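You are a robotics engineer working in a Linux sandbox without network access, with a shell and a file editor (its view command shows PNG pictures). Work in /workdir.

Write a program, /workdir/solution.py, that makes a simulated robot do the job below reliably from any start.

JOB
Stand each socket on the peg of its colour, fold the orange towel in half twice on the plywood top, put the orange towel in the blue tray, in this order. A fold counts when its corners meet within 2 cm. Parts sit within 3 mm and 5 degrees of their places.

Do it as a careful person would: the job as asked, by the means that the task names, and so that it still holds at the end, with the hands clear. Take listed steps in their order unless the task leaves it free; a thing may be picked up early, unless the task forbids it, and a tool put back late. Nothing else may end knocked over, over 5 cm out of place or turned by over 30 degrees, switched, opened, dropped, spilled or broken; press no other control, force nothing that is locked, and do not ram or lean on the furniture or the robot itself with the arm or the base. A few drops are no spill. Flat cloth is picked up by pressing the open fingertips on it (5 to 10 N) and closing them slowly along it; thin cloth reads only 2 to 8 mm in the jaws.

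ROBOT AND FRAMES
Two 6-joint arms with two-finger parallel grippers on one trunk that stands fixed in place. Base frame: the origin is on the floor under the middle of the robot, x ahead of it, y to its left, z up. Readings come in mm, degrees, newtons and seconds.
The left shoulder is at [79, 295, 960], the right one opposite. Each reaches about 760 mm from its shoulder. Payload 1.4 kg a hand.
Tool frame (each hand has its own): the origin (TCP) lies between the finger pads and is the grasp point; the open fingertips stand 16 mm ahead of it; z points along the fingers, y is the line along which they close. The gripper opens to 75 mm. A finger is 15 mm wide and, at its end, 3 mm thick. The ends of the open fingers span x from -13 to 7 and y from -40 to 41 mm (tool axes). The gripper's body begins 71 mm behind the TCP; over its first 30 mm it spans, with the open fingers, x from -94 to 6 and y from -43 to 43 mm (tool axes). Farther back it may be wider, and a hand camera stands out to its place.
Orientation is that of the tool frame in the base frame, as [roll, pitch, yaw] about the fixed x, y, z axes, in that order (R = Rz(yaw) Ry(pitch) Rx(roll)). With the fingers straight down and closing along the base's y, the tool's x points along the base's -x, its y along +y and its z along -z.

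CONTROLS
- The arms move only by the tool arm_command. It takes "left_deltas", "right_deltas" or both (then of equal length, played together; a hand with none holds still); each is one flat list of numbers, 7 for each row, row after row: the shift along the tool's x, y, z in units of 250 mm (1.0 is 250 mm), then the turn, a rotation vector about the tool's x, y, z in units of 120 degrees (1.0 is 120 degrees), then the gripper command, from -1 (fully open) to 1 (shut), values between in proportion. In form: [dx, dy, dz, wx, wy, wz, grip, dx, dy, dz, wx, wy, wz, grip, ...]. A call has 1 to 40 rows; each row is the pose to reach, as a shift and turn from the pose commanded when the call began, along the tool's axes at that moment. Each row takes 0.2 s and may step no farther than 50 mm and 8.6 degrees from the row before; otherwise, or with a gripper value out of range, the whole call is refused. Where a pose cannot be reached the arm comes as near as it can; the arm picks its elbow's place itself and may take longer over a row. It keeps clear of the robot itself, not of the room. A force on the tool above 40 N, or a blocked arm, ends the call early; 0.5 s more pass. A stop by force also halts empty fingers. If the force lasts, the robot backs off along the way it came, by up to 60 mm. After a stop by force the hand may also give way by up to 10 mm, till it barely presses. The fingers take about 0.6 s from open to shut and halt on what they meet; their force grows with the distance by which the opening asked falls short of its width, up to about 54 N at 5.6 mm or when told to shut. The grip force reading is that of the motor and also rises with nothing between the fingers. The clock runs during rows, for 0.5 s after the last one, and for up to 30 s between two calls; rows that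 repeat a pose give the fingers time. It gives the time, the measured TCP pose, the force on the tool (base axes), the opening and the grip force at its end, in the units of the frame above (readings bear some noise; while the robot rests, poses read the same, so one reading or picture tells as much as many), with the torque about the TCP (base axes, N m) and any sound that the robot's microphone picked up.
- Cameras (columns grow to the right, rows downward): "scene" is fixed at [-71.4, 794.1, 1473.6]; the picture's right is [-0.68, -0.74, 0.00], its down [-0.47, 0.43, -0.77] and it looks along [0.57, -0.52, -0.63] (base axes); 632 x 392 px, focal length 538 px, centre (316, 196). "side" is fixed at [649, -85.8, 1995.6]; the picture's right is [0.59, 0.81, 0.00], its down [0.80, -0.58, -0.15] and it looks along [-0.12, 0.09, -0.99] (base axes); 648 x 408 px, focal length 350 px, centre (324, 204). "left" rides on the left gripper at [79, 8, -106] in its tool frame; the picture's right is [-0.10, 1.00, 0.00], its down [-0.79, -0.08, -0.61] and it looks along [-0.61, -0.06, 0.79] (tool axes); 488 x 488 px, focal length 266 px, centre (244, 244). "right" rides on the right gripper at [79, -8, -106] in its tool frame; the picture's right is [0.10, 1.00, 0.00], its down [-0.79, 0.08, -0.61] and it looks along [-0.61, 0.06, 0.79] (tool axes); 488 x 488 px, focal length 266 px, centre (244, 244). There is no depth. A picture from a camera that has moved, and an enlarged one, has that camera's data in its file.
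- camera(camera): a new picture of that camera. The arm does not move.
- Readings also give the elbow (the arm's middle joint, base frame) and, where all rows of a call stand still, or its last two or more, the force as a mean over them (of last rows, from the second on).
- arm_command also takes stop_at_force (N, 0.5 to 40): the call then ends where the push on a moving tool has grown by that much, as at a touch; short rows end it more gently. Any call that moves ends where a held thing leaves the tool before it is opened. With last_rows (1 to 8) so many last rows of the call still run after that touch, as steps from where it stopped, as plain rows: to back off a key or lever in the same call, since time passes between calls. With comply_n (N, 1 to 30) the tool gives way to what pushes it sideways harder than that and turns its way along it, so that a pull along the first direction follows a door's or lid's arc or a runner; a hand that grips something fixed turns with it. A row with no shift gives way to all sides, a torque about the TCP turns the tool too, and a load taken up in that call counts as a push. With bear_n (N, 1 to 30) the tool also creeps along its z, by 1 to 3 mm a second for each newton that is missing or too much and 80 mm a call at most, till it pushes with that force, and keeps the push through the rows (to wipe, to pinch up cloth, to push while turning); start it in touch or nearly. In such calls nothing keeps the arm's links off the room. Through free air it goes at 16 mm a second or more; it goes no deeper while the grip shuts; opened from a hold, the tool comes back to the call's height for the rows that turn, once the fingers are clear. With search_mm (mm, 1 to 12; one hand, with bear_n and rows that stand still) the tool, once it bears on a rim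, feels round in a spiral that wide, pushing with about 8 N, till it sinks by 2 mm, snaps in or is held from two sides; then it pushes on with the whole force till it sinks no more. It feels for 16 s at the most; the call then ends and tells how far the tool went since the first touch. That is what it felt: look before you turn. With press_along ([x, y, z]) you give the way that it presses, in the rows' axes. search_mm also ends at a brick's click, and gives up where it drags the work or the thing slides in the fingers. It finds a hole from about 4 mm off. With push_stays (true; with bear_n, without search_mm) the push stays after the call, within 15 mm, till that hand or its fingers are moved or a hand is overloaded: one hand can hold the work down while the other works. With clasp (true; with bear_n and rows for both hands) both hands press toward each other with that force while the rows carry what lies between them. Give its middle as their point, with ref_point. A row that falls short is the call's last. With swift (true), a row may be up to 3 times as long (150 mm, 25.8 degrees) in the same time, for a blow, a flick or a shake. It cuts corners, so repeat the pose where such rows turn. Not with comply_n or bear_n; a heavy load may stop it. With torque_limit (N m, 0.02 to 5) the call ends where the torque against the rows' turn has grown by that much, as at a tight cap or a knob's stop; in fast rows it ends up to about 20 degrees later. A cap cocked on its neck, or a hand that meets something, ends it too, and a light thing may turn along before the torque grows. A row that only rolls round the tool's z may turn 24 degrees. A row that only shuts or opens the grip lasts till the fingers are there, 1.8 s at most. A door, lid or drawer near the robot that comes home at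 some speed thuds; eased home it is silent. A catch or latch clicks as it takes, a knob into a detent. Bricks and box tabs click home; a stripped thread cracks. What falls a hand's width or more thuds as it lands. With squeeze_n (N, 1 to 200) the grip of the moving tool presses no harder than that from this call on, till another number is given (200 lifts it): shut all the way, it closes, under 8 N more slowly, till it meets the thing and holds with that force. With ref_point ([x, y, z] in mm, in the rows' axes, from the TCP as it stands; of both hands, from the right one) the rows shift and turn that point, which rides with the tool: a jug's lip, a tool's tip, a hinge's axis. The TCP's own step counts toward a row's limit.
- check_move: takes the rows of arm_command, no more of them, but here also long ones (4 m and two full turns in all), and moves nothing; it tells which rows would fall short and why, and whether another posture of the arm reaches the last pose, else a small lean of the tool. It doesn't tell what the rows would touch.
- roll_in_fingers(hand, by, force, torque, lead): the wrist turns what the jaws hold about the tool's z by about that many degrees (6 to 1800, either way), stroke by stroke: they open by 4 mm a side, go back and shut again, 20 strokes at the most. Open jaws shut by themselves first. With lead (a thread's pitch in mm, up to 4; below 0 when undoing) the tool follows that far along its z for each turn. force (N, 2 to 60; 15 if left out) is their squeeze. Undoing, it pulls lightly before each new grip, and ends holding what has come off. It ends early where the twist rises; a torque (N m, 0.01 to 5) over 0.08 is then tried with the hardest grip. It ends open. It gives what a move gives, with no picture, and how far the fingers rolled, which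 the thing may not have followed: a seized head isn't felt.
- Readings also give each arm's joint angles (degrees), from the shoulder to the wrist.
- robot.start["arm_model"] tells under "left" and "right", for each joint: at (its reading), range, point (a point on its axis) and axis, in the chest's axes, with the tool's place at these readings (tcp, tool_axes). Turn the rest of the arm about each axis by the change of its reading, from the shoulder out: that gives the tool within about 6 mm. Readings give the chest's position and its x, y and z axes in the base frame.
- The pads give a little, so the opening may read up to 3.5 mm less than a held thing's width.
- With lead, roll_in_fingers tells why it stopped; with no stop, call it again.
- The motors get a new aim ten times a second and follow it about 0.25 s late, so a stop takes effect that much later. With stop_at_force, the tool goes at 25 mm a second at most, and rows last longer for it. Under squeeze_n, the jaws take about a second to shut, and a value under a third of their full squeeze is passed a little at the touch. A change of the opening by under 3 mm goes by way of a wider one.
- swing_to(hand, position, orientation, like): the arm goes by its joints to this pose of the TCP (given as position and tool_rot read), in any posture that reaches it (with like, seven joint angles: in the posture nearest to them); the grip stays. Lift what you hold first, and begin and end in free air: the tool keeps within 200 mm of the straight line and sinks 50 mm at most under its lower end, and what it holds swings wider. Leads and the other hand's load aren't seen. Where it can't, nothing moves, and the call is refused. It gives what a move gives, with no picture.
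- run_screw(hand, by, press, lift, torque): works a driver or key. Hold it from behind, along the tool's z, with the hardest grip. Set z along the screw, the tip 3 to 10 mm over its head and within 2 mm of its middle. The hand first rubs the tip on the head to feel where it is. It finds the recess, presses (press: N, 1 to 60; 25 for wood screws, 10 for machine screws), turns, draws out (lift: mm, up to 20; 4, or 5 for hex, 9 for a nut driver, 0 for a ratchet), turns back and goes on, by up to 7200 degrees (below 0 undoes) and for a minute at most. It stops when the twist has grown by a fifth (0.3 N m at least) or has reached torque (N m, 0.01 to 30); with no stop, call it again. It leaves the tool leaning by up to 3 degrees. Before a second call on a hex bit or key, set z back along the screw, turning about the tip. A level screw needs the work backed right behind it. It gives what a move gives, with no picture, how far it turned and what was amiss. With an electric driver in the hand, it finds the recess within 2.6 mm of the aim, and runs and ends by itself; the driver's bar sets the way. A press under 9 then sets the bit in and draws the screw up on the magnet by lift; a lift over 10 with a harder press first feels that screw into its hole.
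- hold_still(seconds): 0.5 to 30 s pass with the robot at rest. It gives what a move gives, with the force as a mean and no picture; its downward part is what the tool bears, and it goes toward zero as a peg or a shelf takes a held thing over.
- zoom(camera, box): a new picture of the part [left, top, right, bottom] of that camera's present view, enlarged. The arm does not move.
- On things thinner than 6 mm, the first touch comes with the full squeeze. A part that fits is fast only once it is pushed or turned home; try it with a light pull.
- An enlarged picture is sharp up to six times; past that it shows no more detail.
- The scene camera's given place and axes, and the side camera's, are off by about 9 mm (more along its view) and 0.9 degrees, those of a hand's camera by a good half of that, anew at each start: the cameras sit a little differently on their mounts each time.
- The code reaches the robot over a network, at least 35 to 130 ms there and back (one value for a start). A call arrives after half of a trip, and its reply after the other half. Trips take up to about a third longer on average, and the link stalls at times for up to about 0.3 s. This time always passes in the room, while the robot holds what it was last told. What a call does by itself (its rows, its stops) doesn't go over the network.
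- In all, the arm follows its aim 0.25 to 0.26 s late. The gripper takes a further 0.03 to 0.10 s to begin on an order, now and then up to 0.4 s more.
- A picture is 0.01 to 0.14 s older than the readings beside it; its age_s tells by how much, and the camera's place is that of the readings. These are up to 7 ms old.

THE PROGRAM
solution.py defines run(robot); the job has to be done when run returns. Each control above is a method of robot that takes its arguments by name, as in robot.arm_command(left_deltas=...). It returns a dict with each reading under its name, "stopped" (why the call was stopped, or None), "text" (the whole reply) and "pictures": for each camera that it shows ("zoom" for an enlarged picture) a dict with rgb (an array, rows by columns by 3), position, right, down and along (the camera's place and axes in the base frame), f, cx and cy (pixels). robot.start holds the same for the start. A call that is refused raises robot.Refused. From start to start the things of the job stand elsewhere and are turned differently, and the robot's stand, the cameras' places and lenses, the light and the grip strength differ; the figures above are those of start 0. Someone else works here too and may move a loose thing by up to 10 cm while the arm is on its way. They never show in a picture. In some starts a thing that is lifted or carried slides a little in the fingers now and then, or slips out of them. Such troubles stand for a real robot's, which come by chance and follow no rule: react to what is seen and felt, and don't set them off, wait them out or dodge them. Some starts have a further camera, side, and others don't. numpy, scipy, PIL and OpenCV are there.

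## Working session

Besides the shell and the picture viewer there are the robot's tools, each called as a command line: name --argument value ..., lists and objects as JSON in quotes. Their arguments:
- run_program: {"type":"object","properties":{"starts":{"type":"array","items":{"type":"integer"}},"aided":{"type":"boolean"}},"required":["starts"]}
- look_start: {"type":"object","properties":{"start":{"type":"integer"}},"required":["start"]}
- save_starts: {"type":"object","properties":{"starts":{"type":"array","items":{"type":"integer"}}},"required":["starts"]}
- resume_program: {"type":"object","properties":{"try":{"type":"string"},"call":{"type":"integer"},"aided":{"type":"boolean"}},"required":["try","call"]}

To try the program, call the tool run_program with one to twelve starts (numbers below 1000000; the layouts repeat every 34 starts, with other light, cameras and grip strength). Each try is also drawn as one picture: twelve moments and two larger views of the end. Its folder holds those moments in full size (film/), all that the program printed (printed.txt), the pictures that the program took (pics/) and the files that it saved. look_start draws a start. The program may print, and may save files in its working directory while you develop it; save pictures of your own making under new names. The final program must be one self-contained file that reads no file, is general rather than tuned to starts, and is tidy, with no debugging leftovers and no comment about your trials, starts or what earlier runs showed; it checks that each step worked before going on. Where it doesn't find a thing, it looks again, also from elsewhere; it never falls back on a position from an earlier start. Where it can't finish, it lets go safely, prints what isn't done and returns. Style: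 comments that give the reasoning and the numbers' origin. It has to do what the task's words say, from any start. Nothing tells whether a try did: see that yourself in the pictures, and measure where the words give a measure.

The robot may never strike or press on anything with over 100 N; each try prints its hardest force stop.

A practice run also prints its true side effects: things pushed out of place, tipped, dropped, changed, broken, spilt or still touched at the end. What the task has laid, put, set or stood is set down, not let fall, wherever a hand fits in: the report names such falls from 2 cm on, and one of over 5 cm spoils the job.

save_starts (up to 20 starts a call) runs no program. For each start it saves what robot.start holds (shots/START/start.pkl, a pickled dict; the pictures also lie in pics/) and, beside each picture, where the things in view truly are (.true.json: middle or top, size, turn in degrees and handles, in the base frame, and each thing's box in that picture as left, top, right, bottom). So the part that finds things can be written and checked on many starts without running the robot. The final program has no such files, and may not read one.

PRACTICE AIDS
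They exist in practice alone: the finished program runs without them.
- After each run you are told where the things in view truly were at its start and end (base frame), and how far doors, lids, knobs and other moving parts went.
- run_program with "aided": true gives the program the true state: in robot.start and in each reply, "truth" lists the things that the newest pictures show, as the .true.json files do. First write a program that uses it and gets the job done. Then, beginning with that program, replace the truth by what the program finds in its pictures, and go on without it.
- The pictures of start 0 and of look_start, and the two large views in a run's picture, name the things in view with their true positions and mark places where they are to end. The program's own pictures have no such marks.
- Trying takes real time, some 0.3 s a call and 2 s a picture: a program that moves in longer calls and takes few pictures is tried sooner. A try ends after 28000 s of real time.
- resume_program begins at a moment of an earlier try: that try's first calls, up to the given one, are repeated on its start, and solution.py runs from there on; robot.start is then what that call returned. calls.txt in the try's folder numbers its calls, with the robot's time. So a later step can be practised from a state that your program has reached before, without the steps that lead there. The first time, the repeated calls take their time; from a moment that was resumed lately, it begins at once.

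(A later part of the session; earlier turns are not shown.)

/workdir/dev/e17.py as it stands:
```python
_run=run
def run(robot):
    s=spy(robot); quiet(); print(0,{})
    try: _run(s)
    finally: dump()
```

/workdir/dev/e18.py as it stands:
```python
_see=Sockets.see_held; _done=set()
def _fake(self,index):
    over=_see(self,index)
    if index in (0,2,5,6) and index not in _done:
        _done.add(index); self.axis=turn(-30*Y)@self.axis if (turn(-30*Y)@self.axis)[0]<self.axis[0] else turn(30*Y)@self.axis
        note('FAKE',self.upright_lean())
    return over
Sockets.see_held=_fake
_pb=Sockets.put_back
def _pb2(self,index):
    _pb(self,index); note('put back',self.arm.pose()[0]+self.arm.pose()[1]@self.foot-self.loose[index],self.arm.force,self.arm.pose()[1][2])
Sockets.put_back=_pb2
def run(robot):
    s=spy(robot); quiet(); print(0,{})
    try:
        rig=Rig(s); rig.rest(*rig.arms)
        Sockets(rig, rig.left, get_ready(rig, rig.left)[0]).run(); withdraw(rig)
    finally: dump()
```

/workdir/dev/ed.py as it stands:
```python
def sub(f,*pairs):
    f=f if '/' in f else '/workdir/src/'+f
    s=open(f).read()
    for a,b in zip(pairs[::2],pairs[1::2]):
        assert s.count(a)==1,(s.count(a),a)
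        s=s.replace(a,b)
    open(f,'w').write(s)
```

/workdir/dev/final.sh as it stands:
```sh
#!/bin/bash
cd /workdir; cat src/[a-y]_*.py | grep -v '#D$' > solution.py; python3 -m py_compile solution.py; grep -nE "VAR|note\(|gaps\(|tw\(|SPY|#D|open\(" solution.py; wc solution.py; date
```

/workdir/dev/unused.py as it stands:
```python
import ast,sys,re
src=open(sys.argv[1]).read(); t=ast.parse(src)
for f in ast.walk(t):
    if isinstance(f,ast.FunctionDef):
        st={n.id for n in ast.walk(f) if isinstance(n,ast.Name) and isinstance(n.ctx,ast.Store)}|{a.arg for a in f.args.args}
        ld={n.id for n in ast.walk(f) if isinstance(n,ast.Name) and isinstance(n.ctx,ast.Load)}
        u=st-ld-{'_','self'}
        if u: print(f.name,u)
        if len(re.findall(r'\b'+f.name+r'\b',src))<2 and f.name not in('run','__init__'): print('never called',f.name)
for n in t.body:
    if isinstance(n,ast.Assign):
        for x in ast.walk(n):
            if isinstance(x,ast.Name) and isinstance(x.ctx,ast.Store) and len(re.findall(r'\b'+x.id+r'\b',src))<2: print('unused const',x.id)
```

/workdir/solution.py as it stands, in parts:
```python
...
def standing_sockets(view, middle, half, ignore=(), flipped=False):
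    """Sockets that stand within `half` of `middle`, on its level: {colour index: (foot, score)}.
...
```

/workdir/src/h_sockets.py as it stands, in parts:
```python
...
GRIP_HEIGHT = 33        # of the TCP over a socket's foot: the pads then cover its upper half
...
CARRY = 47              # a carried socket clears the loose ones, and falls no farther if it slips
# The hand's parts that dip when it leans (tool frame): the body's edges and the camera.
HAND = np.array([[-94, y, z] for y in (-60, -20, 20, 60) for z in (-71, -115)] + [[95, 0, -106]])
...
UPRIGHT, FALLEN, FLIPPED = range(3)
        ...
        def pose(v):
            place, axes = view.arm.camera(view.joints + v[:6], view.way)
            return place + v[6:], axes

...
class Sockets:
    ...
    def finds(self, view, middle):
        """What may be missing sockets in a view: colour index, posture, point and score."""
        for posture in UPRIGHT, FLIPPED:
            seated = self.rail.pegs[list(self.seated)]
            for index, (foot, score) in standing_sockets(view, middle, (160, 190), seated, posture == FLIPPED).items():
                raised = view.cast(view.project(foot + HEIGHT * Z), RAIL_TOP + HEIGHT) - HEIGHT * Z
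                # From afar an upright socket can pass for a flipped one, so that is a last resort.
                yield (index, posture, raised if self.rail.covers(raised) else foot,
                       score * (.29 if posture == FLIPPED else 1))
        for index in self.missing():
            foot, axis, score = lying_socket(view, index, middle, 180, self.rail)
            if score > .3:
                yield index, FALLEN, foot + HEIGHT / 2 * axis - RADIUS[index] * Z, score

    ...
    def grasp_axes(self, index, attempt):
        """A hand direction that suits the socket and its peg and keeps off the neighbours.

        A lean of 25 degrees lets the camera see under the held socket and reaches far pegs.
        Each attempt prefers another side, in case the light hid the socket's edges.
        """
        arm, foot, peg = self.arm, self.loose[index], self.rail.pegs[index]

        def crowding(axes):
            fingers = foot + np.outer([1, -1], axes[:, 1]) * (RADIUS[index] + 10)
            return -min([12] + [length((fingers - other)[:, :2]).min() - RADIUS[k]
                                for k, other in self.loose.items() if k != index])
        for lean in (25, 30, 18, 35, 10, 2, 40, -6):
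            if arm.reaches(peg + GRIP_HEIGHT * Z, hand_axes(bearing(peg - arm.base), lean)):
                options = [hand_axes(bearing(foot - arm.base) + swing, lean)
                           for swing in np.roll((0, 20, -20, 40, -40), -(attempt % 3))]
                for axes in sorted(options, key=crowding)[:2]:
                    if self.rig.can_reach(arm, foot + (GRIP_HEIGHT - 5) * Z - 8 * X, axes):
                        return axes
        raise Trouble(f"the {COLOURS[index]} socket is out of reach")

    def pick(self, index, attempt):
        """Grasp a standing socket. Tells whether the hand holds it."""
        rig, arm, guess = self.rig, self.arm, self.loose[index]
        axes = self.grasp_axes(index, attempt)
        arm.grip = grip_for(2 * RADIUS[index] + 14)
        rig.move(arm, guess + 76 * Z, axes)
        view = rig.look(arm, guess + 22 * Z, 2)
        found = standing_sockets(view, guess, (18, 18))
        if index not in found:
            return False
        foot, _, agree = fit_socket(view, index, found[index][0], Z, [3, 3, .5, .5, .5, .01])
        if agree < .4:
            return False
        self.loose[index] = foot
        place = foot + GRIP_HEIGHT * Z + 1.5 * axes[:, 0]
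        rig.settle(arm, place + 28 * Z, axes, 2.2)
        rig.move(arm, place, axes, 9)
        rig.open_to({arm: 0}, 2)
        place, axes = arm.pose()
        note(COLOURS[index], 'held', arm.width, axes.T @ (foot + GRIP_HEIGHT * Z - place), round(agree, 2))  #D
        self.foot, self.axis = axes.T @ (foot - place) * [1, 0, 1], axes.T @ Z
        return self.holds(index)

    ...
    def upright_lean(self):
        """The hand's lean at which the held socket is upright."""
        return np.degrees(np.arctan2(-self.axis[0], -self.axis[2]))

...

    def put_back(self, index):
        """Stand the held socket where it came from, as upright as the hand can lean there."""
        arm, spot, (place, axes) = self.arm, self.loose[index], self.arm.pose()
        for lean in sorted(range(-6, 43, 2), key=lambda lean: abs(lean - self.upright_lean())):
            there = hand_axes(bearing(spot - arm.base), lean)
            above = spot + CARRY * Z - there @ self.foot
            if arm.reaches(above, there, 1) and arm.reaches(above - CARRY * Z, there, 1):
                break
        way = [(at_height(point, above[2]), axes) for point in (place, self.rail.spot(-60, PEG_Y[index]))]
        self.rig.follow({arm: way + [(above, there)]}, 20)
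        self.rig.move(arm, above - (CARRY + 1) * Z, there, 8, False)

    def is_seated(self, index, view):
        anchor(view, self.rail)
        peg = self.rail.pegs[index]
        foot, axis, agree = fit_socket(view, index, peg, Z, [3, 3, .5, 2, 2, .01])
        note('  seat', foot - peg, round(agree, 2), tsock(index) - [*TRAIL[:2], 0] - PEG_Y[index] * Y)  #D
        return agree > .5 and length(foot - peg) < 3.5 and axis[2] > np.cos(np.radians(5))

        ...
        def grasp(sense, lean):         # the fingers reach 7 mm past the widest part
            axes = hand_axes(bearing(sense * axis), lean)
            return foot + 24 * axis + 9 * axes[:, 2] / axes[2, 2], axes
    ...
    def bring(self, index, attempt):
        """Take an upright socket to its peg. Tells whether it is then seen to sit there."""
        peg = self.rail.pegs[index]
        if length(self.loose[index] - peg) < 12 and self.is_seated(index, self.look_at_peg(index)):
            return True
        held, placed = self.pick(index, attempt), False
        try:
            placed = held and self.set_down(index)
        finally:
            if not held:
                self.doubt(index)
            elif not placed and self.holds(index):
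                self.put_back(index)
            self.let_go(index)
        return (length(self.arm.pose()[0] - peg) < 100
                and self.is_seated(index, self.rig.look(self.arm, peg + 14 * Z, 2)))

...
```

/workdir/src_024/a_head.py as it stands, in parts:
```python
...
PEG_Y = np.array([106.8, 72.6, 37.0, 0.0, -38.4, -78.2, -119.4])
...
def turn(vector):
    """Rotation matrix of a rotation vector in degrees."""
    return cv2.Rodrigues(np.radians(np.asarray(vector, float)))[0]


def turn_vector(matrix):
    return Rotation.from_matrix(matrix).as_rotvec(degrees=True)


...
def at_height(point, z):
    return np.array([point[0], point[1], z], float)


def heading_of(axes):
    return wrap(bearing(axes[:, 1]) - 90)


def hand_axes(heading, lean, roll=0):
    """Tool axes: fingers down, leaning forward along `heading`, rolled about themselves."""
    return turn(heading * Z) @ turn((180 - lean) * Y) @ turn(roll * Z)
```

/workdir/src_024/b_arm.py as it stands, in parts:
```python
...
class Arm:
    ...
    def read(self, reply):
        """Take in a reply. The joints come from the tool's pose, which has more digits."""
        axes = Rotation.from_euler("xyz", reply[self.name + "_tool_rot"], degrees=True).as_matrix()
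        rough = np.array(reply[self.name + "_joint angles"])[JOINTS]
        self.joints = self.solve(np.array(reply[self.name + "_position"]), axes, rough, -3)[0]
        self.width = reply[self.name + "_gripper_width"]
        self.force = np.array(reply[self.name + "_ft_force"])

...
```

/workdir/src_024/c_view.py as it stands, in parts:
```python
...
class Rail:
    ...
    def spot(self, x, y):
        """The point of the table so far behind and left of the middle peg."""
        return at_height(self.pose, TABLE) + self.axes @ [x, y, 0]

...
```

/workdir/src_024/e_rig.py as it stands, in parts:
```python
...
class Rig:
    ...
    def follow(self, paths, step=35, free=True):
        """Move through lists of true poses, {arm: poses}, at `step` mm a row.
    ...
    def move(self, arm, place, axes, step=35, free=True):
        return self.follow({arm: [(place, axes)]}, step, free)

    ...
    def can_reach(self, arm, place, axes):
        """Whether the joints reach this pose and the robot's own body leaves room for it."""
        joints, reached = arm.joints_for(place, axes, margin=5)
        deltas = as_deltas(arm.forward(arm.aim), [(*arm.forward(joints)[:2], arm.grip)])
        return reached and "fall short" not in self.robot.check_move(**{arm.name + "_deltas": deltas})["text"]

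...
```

```bash
cd /workdir && python3 - <<'E'
exec(open('/workdir/dev/ed.py').read())
s=open('src/h_sockets.py').read()
a=s.index('    def put_back'); b=s.index('    def is_seated')
s=s[:a]+'''    def put_back(self, index, grasp):
        """Stand the held socket where it came from. If it has swung, the hand leans away from
        its `grasp` to right it, as far as there is room."""
        arm, (place, axes) = self.arm, self.arm.pose()
        righted = hand_axes(heading_of(grasp), np.clip(self.upright_lean(), -6, 42))
        for share in 1, .7, .4, 0:
            there = turn(share * turn_vector(righted @ grasp.T)) @ grasp
            goal = self.loose[index] - there @ self.foot
            if self.rig.can_reach(arm, goal - SPARE, there):
                break
        way = (place, axes), (self.rail.spot(-60, PEG_Y[index]), axes), (goal, there)
        self.rig.follow({arm: [(at_height(spot, goal[2] + CARRY), frame) for spot, frame in way]}, 20)
        self.rig.move(arm, goal - Z, there, 8, False)

'''+s[b:]
open('src/h_sockets.py','w').write(s)
sub('src/h_sockets.py',
'foot + (GRIP_HEIGHT - 5) * Z - 8 * X','foot + GRIP_HEIGHT * Z - SPARE',
'''# The hand's parts that dip''','''SPARE = np.array([8, 0, 5])             # room kept toward the robot's body for the arm's errors
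# The hand's parts that dip''',
'def pick(self, index, attempt):','def pick(self, index, axes):',
'''        axes = self.grasp_axes(index, attempt)
        arm.grip''','''        arm.grip''',
'''        held, placed = self.pick(index, attempt), False
''','''        grasp = self.grasp_axes(index, attempt)
        held, placed = self.pick(index, grasp), False
''','self.put_back(index)','self.put_back(index, grasp)')
sub('dev/e18.py','def _pb2(self,index):\n    _pb(self,index)','def _pb2(self,index,g):\n    _pb(self,index,g)','if index in (0,2,5,6) and','if self.upright_lean()>17 and index in (0,2,5,6) and')
E
bash dev/mk.sh e18.py
```

```text
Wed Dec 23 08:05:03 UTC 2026
```

run_program --starts '[215,213,224,229]' --aided true

```text
start 215: the program ran to its end; ended at 316 s after 250 calls; force stops 0; side effects: none; picture: runs/027_start215/film.png
truly, at the start (base frame, mm): orange banded socket middle [264.0, 437.0, 754.0], turned -132.0 degrees; purple banded socket middle [367.0, 566.0, 754.0], turned 80.0 degrees; yellow banded socket middle [350.0, 451.0, 754.0], turned -91.0 degrees; green banded socket middle [311.0, 475.0, 754.0], turned 173.0 degrees; blue banded socket middle [291.0, 226.0, 754.0], turned 66.0 degrees; red banded socket middle [343.0, 384.0, 754.0], turned 127.0 degrees; white banded socket middle [350.0, 245.0, 754.0], turned 53.0 degrees; orange towel middle [430.0, 15.0, 736.0], its own corners [[250.0, 179.0, 736.0], [295.0, -188.0, 736.0], [610.0, -150.0, 736.0], [564.0, 217.0, 736.0]], 99% lying open; plywood top top [480.0, 30.0, 735.0], turned -90.0 degrees; blue tray top [409.0, -361.0, 739.0], turned -92.0 degrees; blue tray middle [409.0, -361.0, 750.0], turned -92.0 degrees; socket set leaflet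 middle [624.0, 443.0, 868.0], turned -91.0 degrees
truly, at the end (base frame, mm): orange banded socket middle [454.0, 480.0, 766.0], turned -156.0 degrees; purple banded socket middle [454.0, 445.0, 766.0], turned 58.0 degrees; yellow banded socket middle [454.0, 409.0, 766.0], turned -126.0 degrees; green banded socket middle [454.0, 373.0, 766.0], turned 148.0 degrees; blue banded socket middle [454.0, 335.0, 766.0], turned 83.0 degrees; red banded socket middle [454.0, 295.0, 766.0], turned 87.0 degrees; white banded socket middle [454.0, 252.0, 766.0], turned 82.0 degrees; orange towel middle [430.0, 15.0, 736.0], its own corners [[250.0, 179.0, 736.0], [295.0, -188.0, 736.0], [610.0, -150.0, 736.0], [564.0, 217.0, 736.0]], 99% lying open; plywood top top [480.0, 30.0, 735.0], turned -90.0 degrees; blue tray top [409.0, -361.0, 739.0], turned -92.0 degrees; blue tray middle [409.0, -361.0, 750.0], turned -92.0 degrees; socket set leaflet middle [624.0, 443.0, 868.0], turned -91.0 degrees

start 213: the program ran to its end; ended at 350 s after 257 calls; force stops 0; side effects: none; picture: runs/027_start213/film.png
truly, at the start (base frame, mm): orange banded socket middle [365.0, 467.0, 754.0], turned 93.0 degrees; purple banded socket middle [314.0, 493.0, 754.0], turned -8.0 degrees; yellow banded socket middle [301.0, 263.0, 754.0], turned 93.0 degrees; green banded socket middle [419.0, 459.0, 754.0], turned 21.0 degrees; blue banded socket middle [416.0, 274.0, 754.0], turned 31.0 degrees; red banded socket middle [313.0, 361.0, 754.0], turned 26.0 degrees; white banded socket middle [350.0, 581.0, 754.0], turned -56.0 degrees; orange towel middle [480.0, 65.0, 736.0], its own corners [[300.0, 229.0, 736.0], [345.0, -138.0, 736.0], [660.0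, -100.0, 736.0], [614.0, 267.0, 736.0]], 99% lying open; plywood top top [530.0, 80.0, 735.0], turned -90.0 degrees; blue tray top [501.0, -339.0, 739.0], turned -64.0 degrees
truly, at the end (base frame, mm): orange banded socket middle [504.0, 529.0, 766.0], turned 72.0 degrees; purple banded socket middle [504.0, 496.0, 766.0], turned -20.0 degrees; yellow banded socket middle [504.0, 458.0, 766.0], turned 121.0 degrees; green banded socket middle [504.0, 421.0, 766.0], turned 13.0 degrees; blue banded socket middle [504.0, 384.0, 766.0], turned 48.0 degrees; red banded socket middle [504.0, 344.0, 766.0], turned -67.0 degrees; white banded socket middle [504.0, 302.0, 766.0], turned -126.0 degrees; orange towel middle [480.0, 65.0, 736.0], its own corners [[300.0, 229.0, 736.0], [345.0, -138.0, 736.0], [660.0, -100.0, 736.0], [614.0, 267.0, 736.0]], 99% lying open; plywood top top [530.0, 80.0, 735.0], turned -90.0 degrees; blue tray top [501.0, -339.0, 739.0], turned -64.0 degrees; blue tray middle [501.0, -339.0, 750.0], turned -64.0 degrees

start 224: the program ran to its end; ended at 229 s after 188 calls; force stops 0; side effects: none; picture: runs/027_start224/film.png
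truly, at the start (base frame, mm): orange banded socket middle [276.0, 151.0, 754.0], turned -7.0 degrees; purple banded socket middle [359.0, 266.0, 754.0], turned 20.0 degrees; yellow banded socket middle [256.0, 216.0, 754.0], turned -163.0 degrees; green banded socket middle [484.0, 496.0, 754.0], turned -32.0 degrees; blue banded socket middle [330.0, 210.0, 754.0], turned -117.0 degrees; red banded socket middle [339.0, 362.0, 754.0], turned 150.0 degrees; white banded socket middle [276.0, 372.0, 754.0], turned 169.0 degrees; orange towel middle [430.0, -35.0, 736.0], its own corners [[250.0, 129.0, 736.0], [295.0, -238.0, 736.0], [610.0, -200.0, 736.0], [564.0, 168.0, 736.0]], 99% lying open; plywood top top [480.0, -20.0, 735.0], turned -90.0 degrees; blue tray top [484.0, -432.0, 739.0], turned -82.0 degrees; socket set leaflet middle [634.0, 385.0, 868.0], turned -90.0 degrees
truly, at the end (base frame, mm): orange banded socket middle [453.0, 429.0, 766.0], turned 46.0 degrees; purple banded socket middle [455.0, 395.0, 766.0], turned 41.0 degrees; yellow banded socket middle [453.0, 359.0, 766.0], turned -133.0 degrees; green banded socket middle [454.0, 323.0, 766.0], turned -54.0 degrees; blue banded socket middle [455.0, 284.0, 766.0], turned -101.0 degrees; red banded socket middle [454.0, 245.0, 766.0], turned 115.0 degrees; white banded socket middle [453.0, 202.0, 766.0], turned 117.0 degrees; orange towel middle [430.0, -35.0, 736.0], its own corners [[250.0, 129.0, 736.0], [295.0, -238.0, 736.0], [610.0, -200.0, 736.0], [564.0, 168.0, 736.0]], 99% lying open; plywood top top [480.0, -20.0, 735.0], turned -90.0 degrees; blue tray top [484.0, -432.0, 739.0], turned -82.0 degrees; blue tray middle [484.0, -432.0, 750.0], turned -82.0 degrees; socket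 set leaflet middle [634.0, 385.0, 868.0], turned -90.0 degrees

start 229: the program ran to its end; ended at 369 s after 275 calls; force stops 0; side effects: none; picture: runs/027_start229/film.png
truly, at the start (base frame, mm): orange banded socket middle [402.0, 518.0, 754.0], turned 111.0 degrees; purple banded socket middle [375.0, 378.0, 754.0], turned 75.0 degrees; yellow banded socket middle [303.0, 423.0, 754.0], turned 161.0 degrees; green banded socket middle [298.0, 259.0, 754.0], turned -71.0 degrees; blue banded socket middle [247.0, 471.0, 754.0], turned 93.0 degrees; red banded socket middle [350.0, 286.0, 754.0], turned -24.0 degrees; white banded socket middle [356.0, 444.0, 754.0], turned 65.0 degrees; orange towel middle [430.0, 15.0, 736.0], its own corners [[250.0, 179.0, 736.0], [295.0, -188.0, 736.0], [610.0, -150.0, 736.0], [564.0, 217.0, 736.0]], 99% lying open; plywood top top [480.0, 30.0, 735.0], turned -90.0 degrees; blue tray top [503.0, -333.0, 739.0], turned -96.0 degrees; socket set leaflet middle [634.0, 435.0, 868.0], turned -90.0 degrees
truly, at the end (base frame, mm): orange banded socket middle [454.0, 478.0, 766.0], turned 79.0 degrees; purple banded socket middle [455.0, 444.0, 766.0], turned 60.0 degrees; yellow banded socket middle [453.0, 409.0, 766.0], turned 124.0 degrees; green banded socket middle [453.0, 372.0, 766.0], turned -51.0 degrees; blue banded socket middle [454.0, 334.0, 766.0], turned 37.0 degrees; red banded socket middle [454.0, 295.0, 766.0], turned -43.0 degrees; white banded socket middle [454.0, 252.0, 766.0], turned 11.0 degrees; orange towel middle [430.0, 15.0, 736.0], its own corners [[250.0, 179.0, 736.0], [295.0, -188.0, 736.0], [610.0, -150.0, 736.0], [564.0, 217.0, 736.0]], 99% lying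 open; plywood top top [480.0, 30.0, 735.0], turned -90.0 degrees; blue tray top [503.0, -333.0, 739.0], turned -96.0 degrees; blue tray middle [503.0, -333.0, 750.0], turned -96.0 degrees; socket set leaflet middle [634.0, 435.0, 868.0], turned -90.0 degrees
```

```bash
cd /workdir && for s in runs/027_*; do echo "== $s"; grep -vE "hover|seat|  at |touch|laid| w |tray|inside|scoop|room|behind|rail|[a-z] held [0-9]|down \[.* -?[0-3]\.[0-9 ]\] \[" $s/out.txt | cut -c1-110 | tr -s ' '| sed 's/{[0-9]: (.*//' | tr '\n' '|'; echo; done
```

```text
== runs/027_start213
0 {}|29 survey 1 {} |38 FAKE 55.16|41 put back [3.9 2.7 2.9] [ 1. -0.9 3.8] [-0.7 -0. -0.7]|47 survey 1 {} |147 FAKE 54.54|152 put back [-3. 1. 0.1] [-1.2 -0.7 8.6] [-0.4 -0. -0.9]|158 survey 1 {} | [165 row 11 (left hand): the held thing left the tool]|171 survey 1 {5: 1} |182 FAKE 55.6|185 put back [4.4 3.3 6.1] [0.8 1.5 1. ] [-0.7 -0. -0.7]|191 survey 1 {5: 1} |216 check {0, 1, 2, 3, 4, 6}|218 fallen 5 0.84 [309.6 375.6 750.3] [-0.6 0.8 0. ] [299. 389. 750.]|222 swing 42 [335.8 404.9 735. ] 90|228 fallen put 30.1 [-0.3 0.2 1.5] [-1.2 -1.7 4.9]|234 survey 1 {} |255 check {0, 1, 2, 3, 4, 5, 6}|
== runs/027_start215
0 {}|31 survey 1 {} |39 swinging 1.25|48 FAKE 48.52|53 put back [-0.6 -0.9 0.7] [-1.1 -1.4 4.5] [-0.3 -0. -1. ]|59 survey 1 {} |104 FAKE 55.19|107 put back [3.3 2.4 2.3] [-1.6 0.7 4.6] [-0.7 -0. -0.7]|113 survey 1 {} |171 FAKE 54.62|174 put back [6.1 2. 3.6] [-0.8 -0.6 6. ] [-0.7 -0. -0.7]|180 survey 1 {} |204 FAKE 55.49|207 put back [ 5.2 -0.5 3.6] [-1. -0.1 5. ] [-0.7 -0. -0.7]|213 survey 1 {} | [220 row 8 (left hand): the held thing left the tool]|226 survey 1 {} |248 check {0, 1, 2, 3, 4, 5, 6}|
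== runs/027_start224
0 {}|29 survey 1 {} |134 FAKE 54.69|137 put back [6.5 2.8 3.6] [ 1.6 -0.3 1.2] [-0.7 -0. -0.7]|143 survey 1 {} |186 check {0, 1, 2, 3, 4, 5, 6}|
== runs/027_start229
0 {}|33 survey 1 {} |47 survey 1 {0: 1} |56 survey 1 {0: 1} |79 FAKE 55.11|85 put back [-1. 0.9 -0.3] [-1. -0.9 4.4] [-0.4 -0. -0.9]|91 survey 1 {0: 1} |153 FAKE 54.72|156 put back [5.2 0.2 3. ] [-1.6 0.1 3.5] [-0.7 0. -0.7]|162 survey 1 {0: 1} |185 FAKE 55.6|188 put back [5. 1.5 3.5] [-0.4 -2.3 4.5] [-0.7 -0. -0.7]|194 survey 1 {0: 1} |216 check {1, 2, 3, 4, 5, 6}|218 fallen 0 0.91 [378.5 515.5 745.9] [-0.4 -0.9 0. ] [371. 500. 745.]|224 swing -31 [344.5 510.6 735. ] 90|230 fallen put 20.5 [-1.1 -0.7 6.8] [-1.6 -0.2 3.5]|236 survey 1 {} |245 FAKE 54.6|248 put back [2.7 2.9 2.3] [ 0.3 -0.6 2.6] [-0.7 -0. -0.7]|254 survey 1 {} |273 check {0, 1, 2, 3, 4, 5, 6}|
```

```bash
cd /workdir && bash dev/final.sh && python3 dev/unused.py solution.py; awk 'length>118' solution.py | wc -l; sed -n '/^def label_middle/,/towel, tray and fingers/p' solution.py
```

```text
 1770 11589 89290 solution.py
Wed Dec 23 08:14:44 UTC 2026
1
def label_middle(view, guess, axes):
    """The pixel at the middle of the square label near `guess`, or None if it is hidden."""
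    sides = [(sign * axes[:, k], axes[:, 1 - k]) for k in (0, 1) for sign in (1, -1)]
    outward, along = (np.repeat([side[k] for side in sides], 5, 0) for k in (0, 1))
    outline = LABEL_HALF * (outward + along * np.tile(np.linspace(-.6, .6, 5), 4)[:, None])
    per_mm = view.f / length(guess - view.place)
    fit = np.zeros(5)                   # shift in x and y; growth and shear by blur and camera error

    def model(v):
        return guess + at_height(v, 0) + outline @ [[1 + v[2], v[4], 0], [v[4], 1 + v[3], 0], Z]
    for reach in (3, 1.5):
        colour = view.sample(view.rgb, view.project([guess + at_height(fit, 0)]))[0]
        # Without its grey part, a colour does not blur into the white numeral beside it.
        tint = unit(colour - colour.mean() * (np.ptp(colour) > .3 * colour.max()))
        found, normal, good = view.edges(model(fit), along, outward, tint, max(2, reach * per_mm))

        def misfit(v):
            return ((view.project(model(v)) - found) * normal).sum(1) * good
        fit = robust_fit(misfit, fit, lambda v: v / [5, 5, .1, .1, .05], reach * per_mm / 3)
    agree = (good & (abs(misfit(fit)) < max(.6, .5 * per_mm))).reshape(4, 5).sum(1)
    if agree.min() >= 2 and agree.sum() >= 14 and abs(fit[2:4]).max() < .27:
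        return view.project(guess + at_height(fit, 0))
    return None


def find_labels(view):
    """The rail's labels as {colour index: pixel}; empty if fewer than three are seen.

    Two patches fix a row; the row that most patches fit, at the true scale, is the
    rail. The leaflet prints the same row smaller, and with no wood in front of it.
    """
    spots = label_spots(view)
    best, best_score = None, 2
    for i, first in spots:
        for j, second in spots:
            step = (first - second) / (PEG_Y[i] - PEG_Y[j] + 1e-9)
            if j <= i or not .78 < length(step) < 1.25:
                continue
            row = first + np.outer(PEG_Y - PEG_Y[i], step)
            matched = {k: p for k, p in spots if length(p - row[k]) < 5}
            score = len(matched) - 4 * abs(length(step) - 1)
            if score > best_score and np.median(
                    view.sample(view.hsv, view.project(row + 32 * np.cross(Z, step)))[:, 1]) > .25:
                best, best_score = (row, matched, unit(step)), score
    if best is None:
        return {}
    row, matched, along = best
    axes = np.array([np.cross(along, Z), along, Z]).T
    found = {k: label_middle(view, matched.get(k, row[k]), axes) for k in range(len(COLOURS))}
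    found = {k: pixel for k, pixel in found.items() if pixel is not None}
    return found if len(found) >= 3 else {}


def rail_from(view, labels):
    """The rail that puts its labels where this view shows them."""
    points = view.cast(list(labels.values()), RAIL_TOP)
    along, middle = np.polyfit(PEG_Y[list(labels)], points[:, :2], 1)
    yaw = bearing(along) - 90
    return Rail([*(middle - turn(yaw * Z)[:2, :2] @ LABEL_FROM_PEG), yaw])


# ---------------------------------------------------------------- sockets in pictures

# A socket's flank mirrors the wood, so only its flat end and its band show well. Blue
# less 0.4 red is near zero on wood, towel and dark things, and high on bare steel.
STEEL = np.array([-.4, 0, 1], np.float32)


def spokes(view, foot, axis, angles):
    """Unit vectors round a socket's axis; angle 0 faces the camera."""
    sight = view.place - foot
    facing = unit(sight - (sight * axis).sum(-1, keepdims=True) * axis)
    a = np.radians(angles)[:, None]
    return np.cos(a) * facing[..., None, :] + np.sin(a) * np.cross(axis, facing)[..., None, :]


def flank(view, foot, axis, radius, heights):
    """Pixels on the near side of one or many sockets, at these heights over the foot."""
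    around = radius * spokes(view, foot, axis, np.linspace(-50, 50, 7))
    return view.project(np.concatenate(
        [(foot + h * axis)[..., None, :] + around for h in heights], -2))


def ring_scores(view, middle, half, radii):
    """How much each place round `middle` looks like a steel disc's centre, per radius.

    The picture is laid out on the level of `middle` at 1 mm a cell, where the end of a
    standing socket is a true circle. Gives the cells' places and scores up to 1.
    """
    pad = 19
    xs, ys = (middle[k] + np.arange(-half[k] - pad, half[k] + pad + 1.) for k in (0, 1))
    cells = np.stack(np.meshgrid(xs, ys, [middle[2]]), -1)[:, :, 0]
    pixels = view.project(cells)
    steel = view.sample(view.rgb @ STEEL, pixels)
    inner = np.s_[pad:-pad, pad:-pad]
    size, centre = steel[inner].shape[::-1], (np.array(steel.shape[::-1]) - 1) / 2
    angles = np.linspace(0, 2 * np.pi, 20, endpoint=False)
    scores = []
    for radius in radii:
        falls = [cv2.getRectSubPix(steel, size, tuple(centre + (radius - 1) * way))
                 - cv2.getRectSubPix(steel, size, tuple(centre + (radius + 1.3) * way))
                 for way in np.c_[np.cos(angles), np.sin(angles)]]
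        scores.append(np.clip(np.array(falls) / 16, -1, 1).mean(0))
    return cells[inner], np.array(scores) * view.shows(pixels[inner])


def fit_socket(view, index, foot, axis, slack):
    """Fit a socket's end and band to the picture's edges.

    `slack` is how far off the guess may be: mm in x, y and z, degrees about x, y and z.
    Gives the foot, the axis and the share of the edges that agree.
    """
    radius, pivot = RADIUS[index], foot + 28 * axis
    per_mm = view.f / length(pivot - view.place)
    whole = spokes(view, foot, axis, np.arange(0, 360, 10))
    near = spokes(view, foot, axis, np.arange(-70, 71, 10))
    band, steel = (np.median(view.sample(view.rgb, flank(view, foot, axis, radius, h)), 0)
                   for h in ((21, 26), (12, 34)))
    parts = [(near, BAND[0], -axis, unit(band - steel)), (near, BAND[1], axis, unit(band - steel))]
    for height, out in ((HEIGHT, axis), (0, -axis)):
        if unit(view.place - foot - height * axis) @ out > .12:
            parts.append((whole, height, whole, STEEL))
    points = np.vstack([foot + h * axis + radius * ring for ring, h, _, _ in parts]) - pivot
    along = np.vstack([np.cross(axis, part[0]) for part in parts])
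    outward, tint = (np.vstack([np.broadcast_to(part[k], part[0].shape) for part in parts])
                     for k in (2, 3))

    def model(v):
        return pivot + v[:3] + points @ turn(v[3:]).T
    fit = np.zeros(6)
    for reach in (2, 1.2, .8):
        found, normal, good = view.edges(model(fit), along, outward, tint, max(1.75, reach * per_mm))

        def misfit(v):
            return ((view.project(model(v)) - found) * normal).sum(1) * good
        fit = robust_fit(misfit, fit, lambda v: v / slack, max(.5, reach * per_mm / 3))
    agree = np.mean(good & (abs(misfit(fit)) < max(.7, .35 * per_mm)))
    axis = turn(fit[3:]) @ axis
    return pivot + fit[:3] - 28 * axis, axis, agree


def paler(view, band, bare):
    """From 0 to 1: whether the pixels `band` are white, that is, far paler than the steel."""
    band, bare = (np.percentile(view.sample(view.rgb, pixels).min(-1), 30, -1) for pixels in (band, bare))
    return np.clip((band / (bare + 1) - 1.2) / .5, 0, 1)


def band_matches(view, band, bare):
    """From 0 to 1 for each colour: how well it fits the band of a standing socket.

    Light from the wood tints band and steel alike, so their ratio keeps the band's colour.
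    """
    red, green, blue = np.log((np.median(view.sample(view.rgb, band), 0) + 5)
                              / (np.median(view.sample(view.rgb, bare), 0) + 5))
    tint = np.array([red - green, blue - green])
    coloured = np.clip((length(tint) - .15 - .3 * max(green, 0)) / .2, 0, 1)
    nearness = np.clip(1.5 - abs(wrap(bearing(tint) - BAND_TINT)) / 20, 0, 1)
    return np.r_[coloured * nearness, (1 - coloured) * paler(view, band, bare)]


def standing_sockets(view, middle, half, ignore=(), flipped=False):
    """Sockets that stand within `half` of `middle`, on its level: {colour index: (foot, score)}.

    One that is `flipped` stands on its head, and so wears its band lower.
    """
    heights = ((12, 14), (25,)) if flipped else ((22, 25), (10,))       # on the band, and off it
    radii = np.array([10.5, 11.5, 13, 14.6, 16])
    cells, scores = ring_scores(view, middle + HEIGHT * Z, half, radii)
    score = scores.max(0).astype(np.float32)
    peaks = (score > .6) & (score == cv2.dilate(score, np.ones((19, 19))))
    found = {}
    for row, column in zip(*np.nonzero(peaks)):
        foot, radius = cells[row, column] - HEIGHT * Z, radii[scores[:, row, column].argmax()]
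        top = view.project(cells[row, column])
        if any(length(view.cast(top, other[2] + HEIGHT) - HEIGHT * Z - other) < 15 for other in ignore):
            continue
        band, bare = (flank(view, foot, Z, radius, h) for h in heights)
        match = band_matches(view, band, bare) * (abs(RADIUS - radius) < 2.3)
        index = int(match.argmax())
        merit = score[row, column] ** 2 * match[index] * min(1, length(band[3] - bare[3]) / 5)   # 0 from above
        if match[index] > .4 and view.shows(bare).all() and merit > found.get(index, (0, .2))[1]:
            found[index] = foot, merit
    return found


def steel_and_ground(view, rail):
    """From 0 to 1 for each pixel: whether it may be a lying socket's flank, which mirrors the
    grey ceiling and is brighter than the rail, and whether it is the bare table or rail."""
    pixels, value = np.stack(np.meshgrid(*map(np.arange, view.size)), -1), view.hsv[..., 2]
    on_rail = rail.covers(view.cast(pixels, RAIL_TOP), 4) | rail.covers(view.cast(pixels, TABLE), 4)
    steel = np.clip((view.rgb[..., 2] / (view.rgb[..., 0] + 1) - .72) / .12, 0, 1)
    if on_rail.any():
        steel[on_rail & (value < 1.3 * np.median(value[on_rail]))] = 0
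    return steel, np.maximum(wood_mask(view), on_rail * (1 - steel))


def lying_socket(view, index, middle, reach, rail):
    """The likeliest socket on its side within `reach` of `middle`: foot, axis and score.

    Bare steel runs from the band to both ends, the longer part to the foot, and no farther.
    """
    radius, (steel, ground) = RADIUS[index], steel_and_ground(view, rail)
    blur = np.clip(2.5 * length(middle - view.place) / view.f, 1.5, 4.5)       # mm
    likeness = view.likeness(COLOURS[index])

    def grid(centre, half, step):
        steps = np.arange(-half, half + .1, step)
        return centre + np.stack(np.meshgrid(steps, steps, [0]), -1).reshape(-1, 3)

    def best_of(bands, headings):
        axes = np.tile([turn(heading * Z) @ X for heading in headings], (len(bands), 1))
        feet = np.repeat(bands, len(headings), 0) - np.mean(BAND) * axes
        band, bare, beyond = (flank(view, feet, axes, radius, heights) for heights in (
            (BAND[0] + blur, BAND[1] - blur), (blur, BAND[0] - blur, BAND[1] + blur, HEIGHT - blur),
            (-2 - blur, HEIGHT + 2 + blur)))
        beside = view.project((feet + np.mean(BAND) * axes)[:, None]
                              + (radius + 2 + blur) * spokes(view, feet, axes, [-90, 90]))
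        match = view.sample(likeness, band).mean(-1)
        if COLOURS[index] == "white":   # counts for less, as paper and glints are white too
            match *= .6 * paler(view, band, bare)
        around = (view.sample(ground, beyond).mean(-1) * 2 + view.sample(ground, beside).mean(-1)) / 3
        both_ends = view.sample(steel, bare).reshape(len(feet), 2, -1).mean(-1).prod(-1)
        scores = match * both_ends * around ** 2 * view.shows(beyond).all(-1)
        best = scores.argmax()
        return feet[best], axes[best], scores[best]
    bands = grid(middle + radius * Z, reach, 3)
    bands[:, 2] = np.where(rail.covers(bands), RAIL_TOP, TABLE) + radius
    near_ground = cv2.blur(ground, (int(60 * view.f / length(middle - view.place)),) * 2) > .3
    bands = bands[view.sample(likeness * near_ground, view.project(bands)) * view.shows(view.project(bands)) > .5]
    if not len(bands):
        return None, None, 0
    foot, axis, _ = best_of(bands[::len(bands) // 600 + 1], range(0, 360, 20))
    return best_of(grid(foot + np.mean(BAND) * axis, 3, 1), range(0, 360, 4))


# ---------------------------------------------------------------- towel, tray and fingers in pictures
```

```bash
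cd /workdir && awk 'length>116{print NR": "$0}' solution.py; python3 - <<'E'
exec(open('/workdir/dev/ed.py').read())
sub('src/h_sockets.py','''        for posture in UPRIGHT, FLIPPED:
            seated = self.rail.pegs[list(self.seated)]
            for index, (foot, score) in standing_sockets(view, middle, (160, 190), seated, posture == FLIPPED).items():
''','''        seated = self.rail.pegs[list(self.seated)]
        for posture in UPRIGHT, FLIPPED:
            standing = standing_sockets(view, middle, (160, 190), seated, posture == FLIPPED)
            for index, (foot, score) in standing.items():
''')
E
bash dev/mk.sh e17.py && bash dev/mockall.sh 22 23 2>&1 | tail -3; bash dev/final.sh; python3 dev/unused.py solution.py; grep -nE "truth|\btr(y|ial)s?\b.*#|#.*\b(start|run|trial|earlier)s?\b" solution.py; cp solution.py solution_clean_a.py
```

```text
665:     bare = cv2.morphologyEx((wood_mask(view) | tray_mask(view)).astype(np.float32), cv2.MORPH_CLOSE, np.ones((7, 7)))
1131:             for index, (foot, score) in standing_sockets(view, middle, (160, 190), seated, posture == FLIPPED).items():
1481:             views = [rig.look_at(arm, guess + offset * X, 340 + abs(offset), 0, -bearing(guess - arm.base), above=22)
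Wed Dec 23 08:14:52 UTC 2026
22 0 126 check {0, 1, 2, 3, 4, 5, 6} 212 inside [394.4 217.7 247.9 424.6] 234 inside [-36.7 -27.6 -37.4 -28. ]
23 0 127 check {0, 1, 2, 3, 4, 5, 6} 213 inside [486.8 307.5 293.6 472.9] 235 inside [-35.2 -46.6 -35.3 -47.2]
 1771 11592 89318 solution.py
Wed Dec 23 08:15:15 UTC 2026
23:# In the rail's frame, which starts at the middle peg: its outline, pegs and square labels.
```

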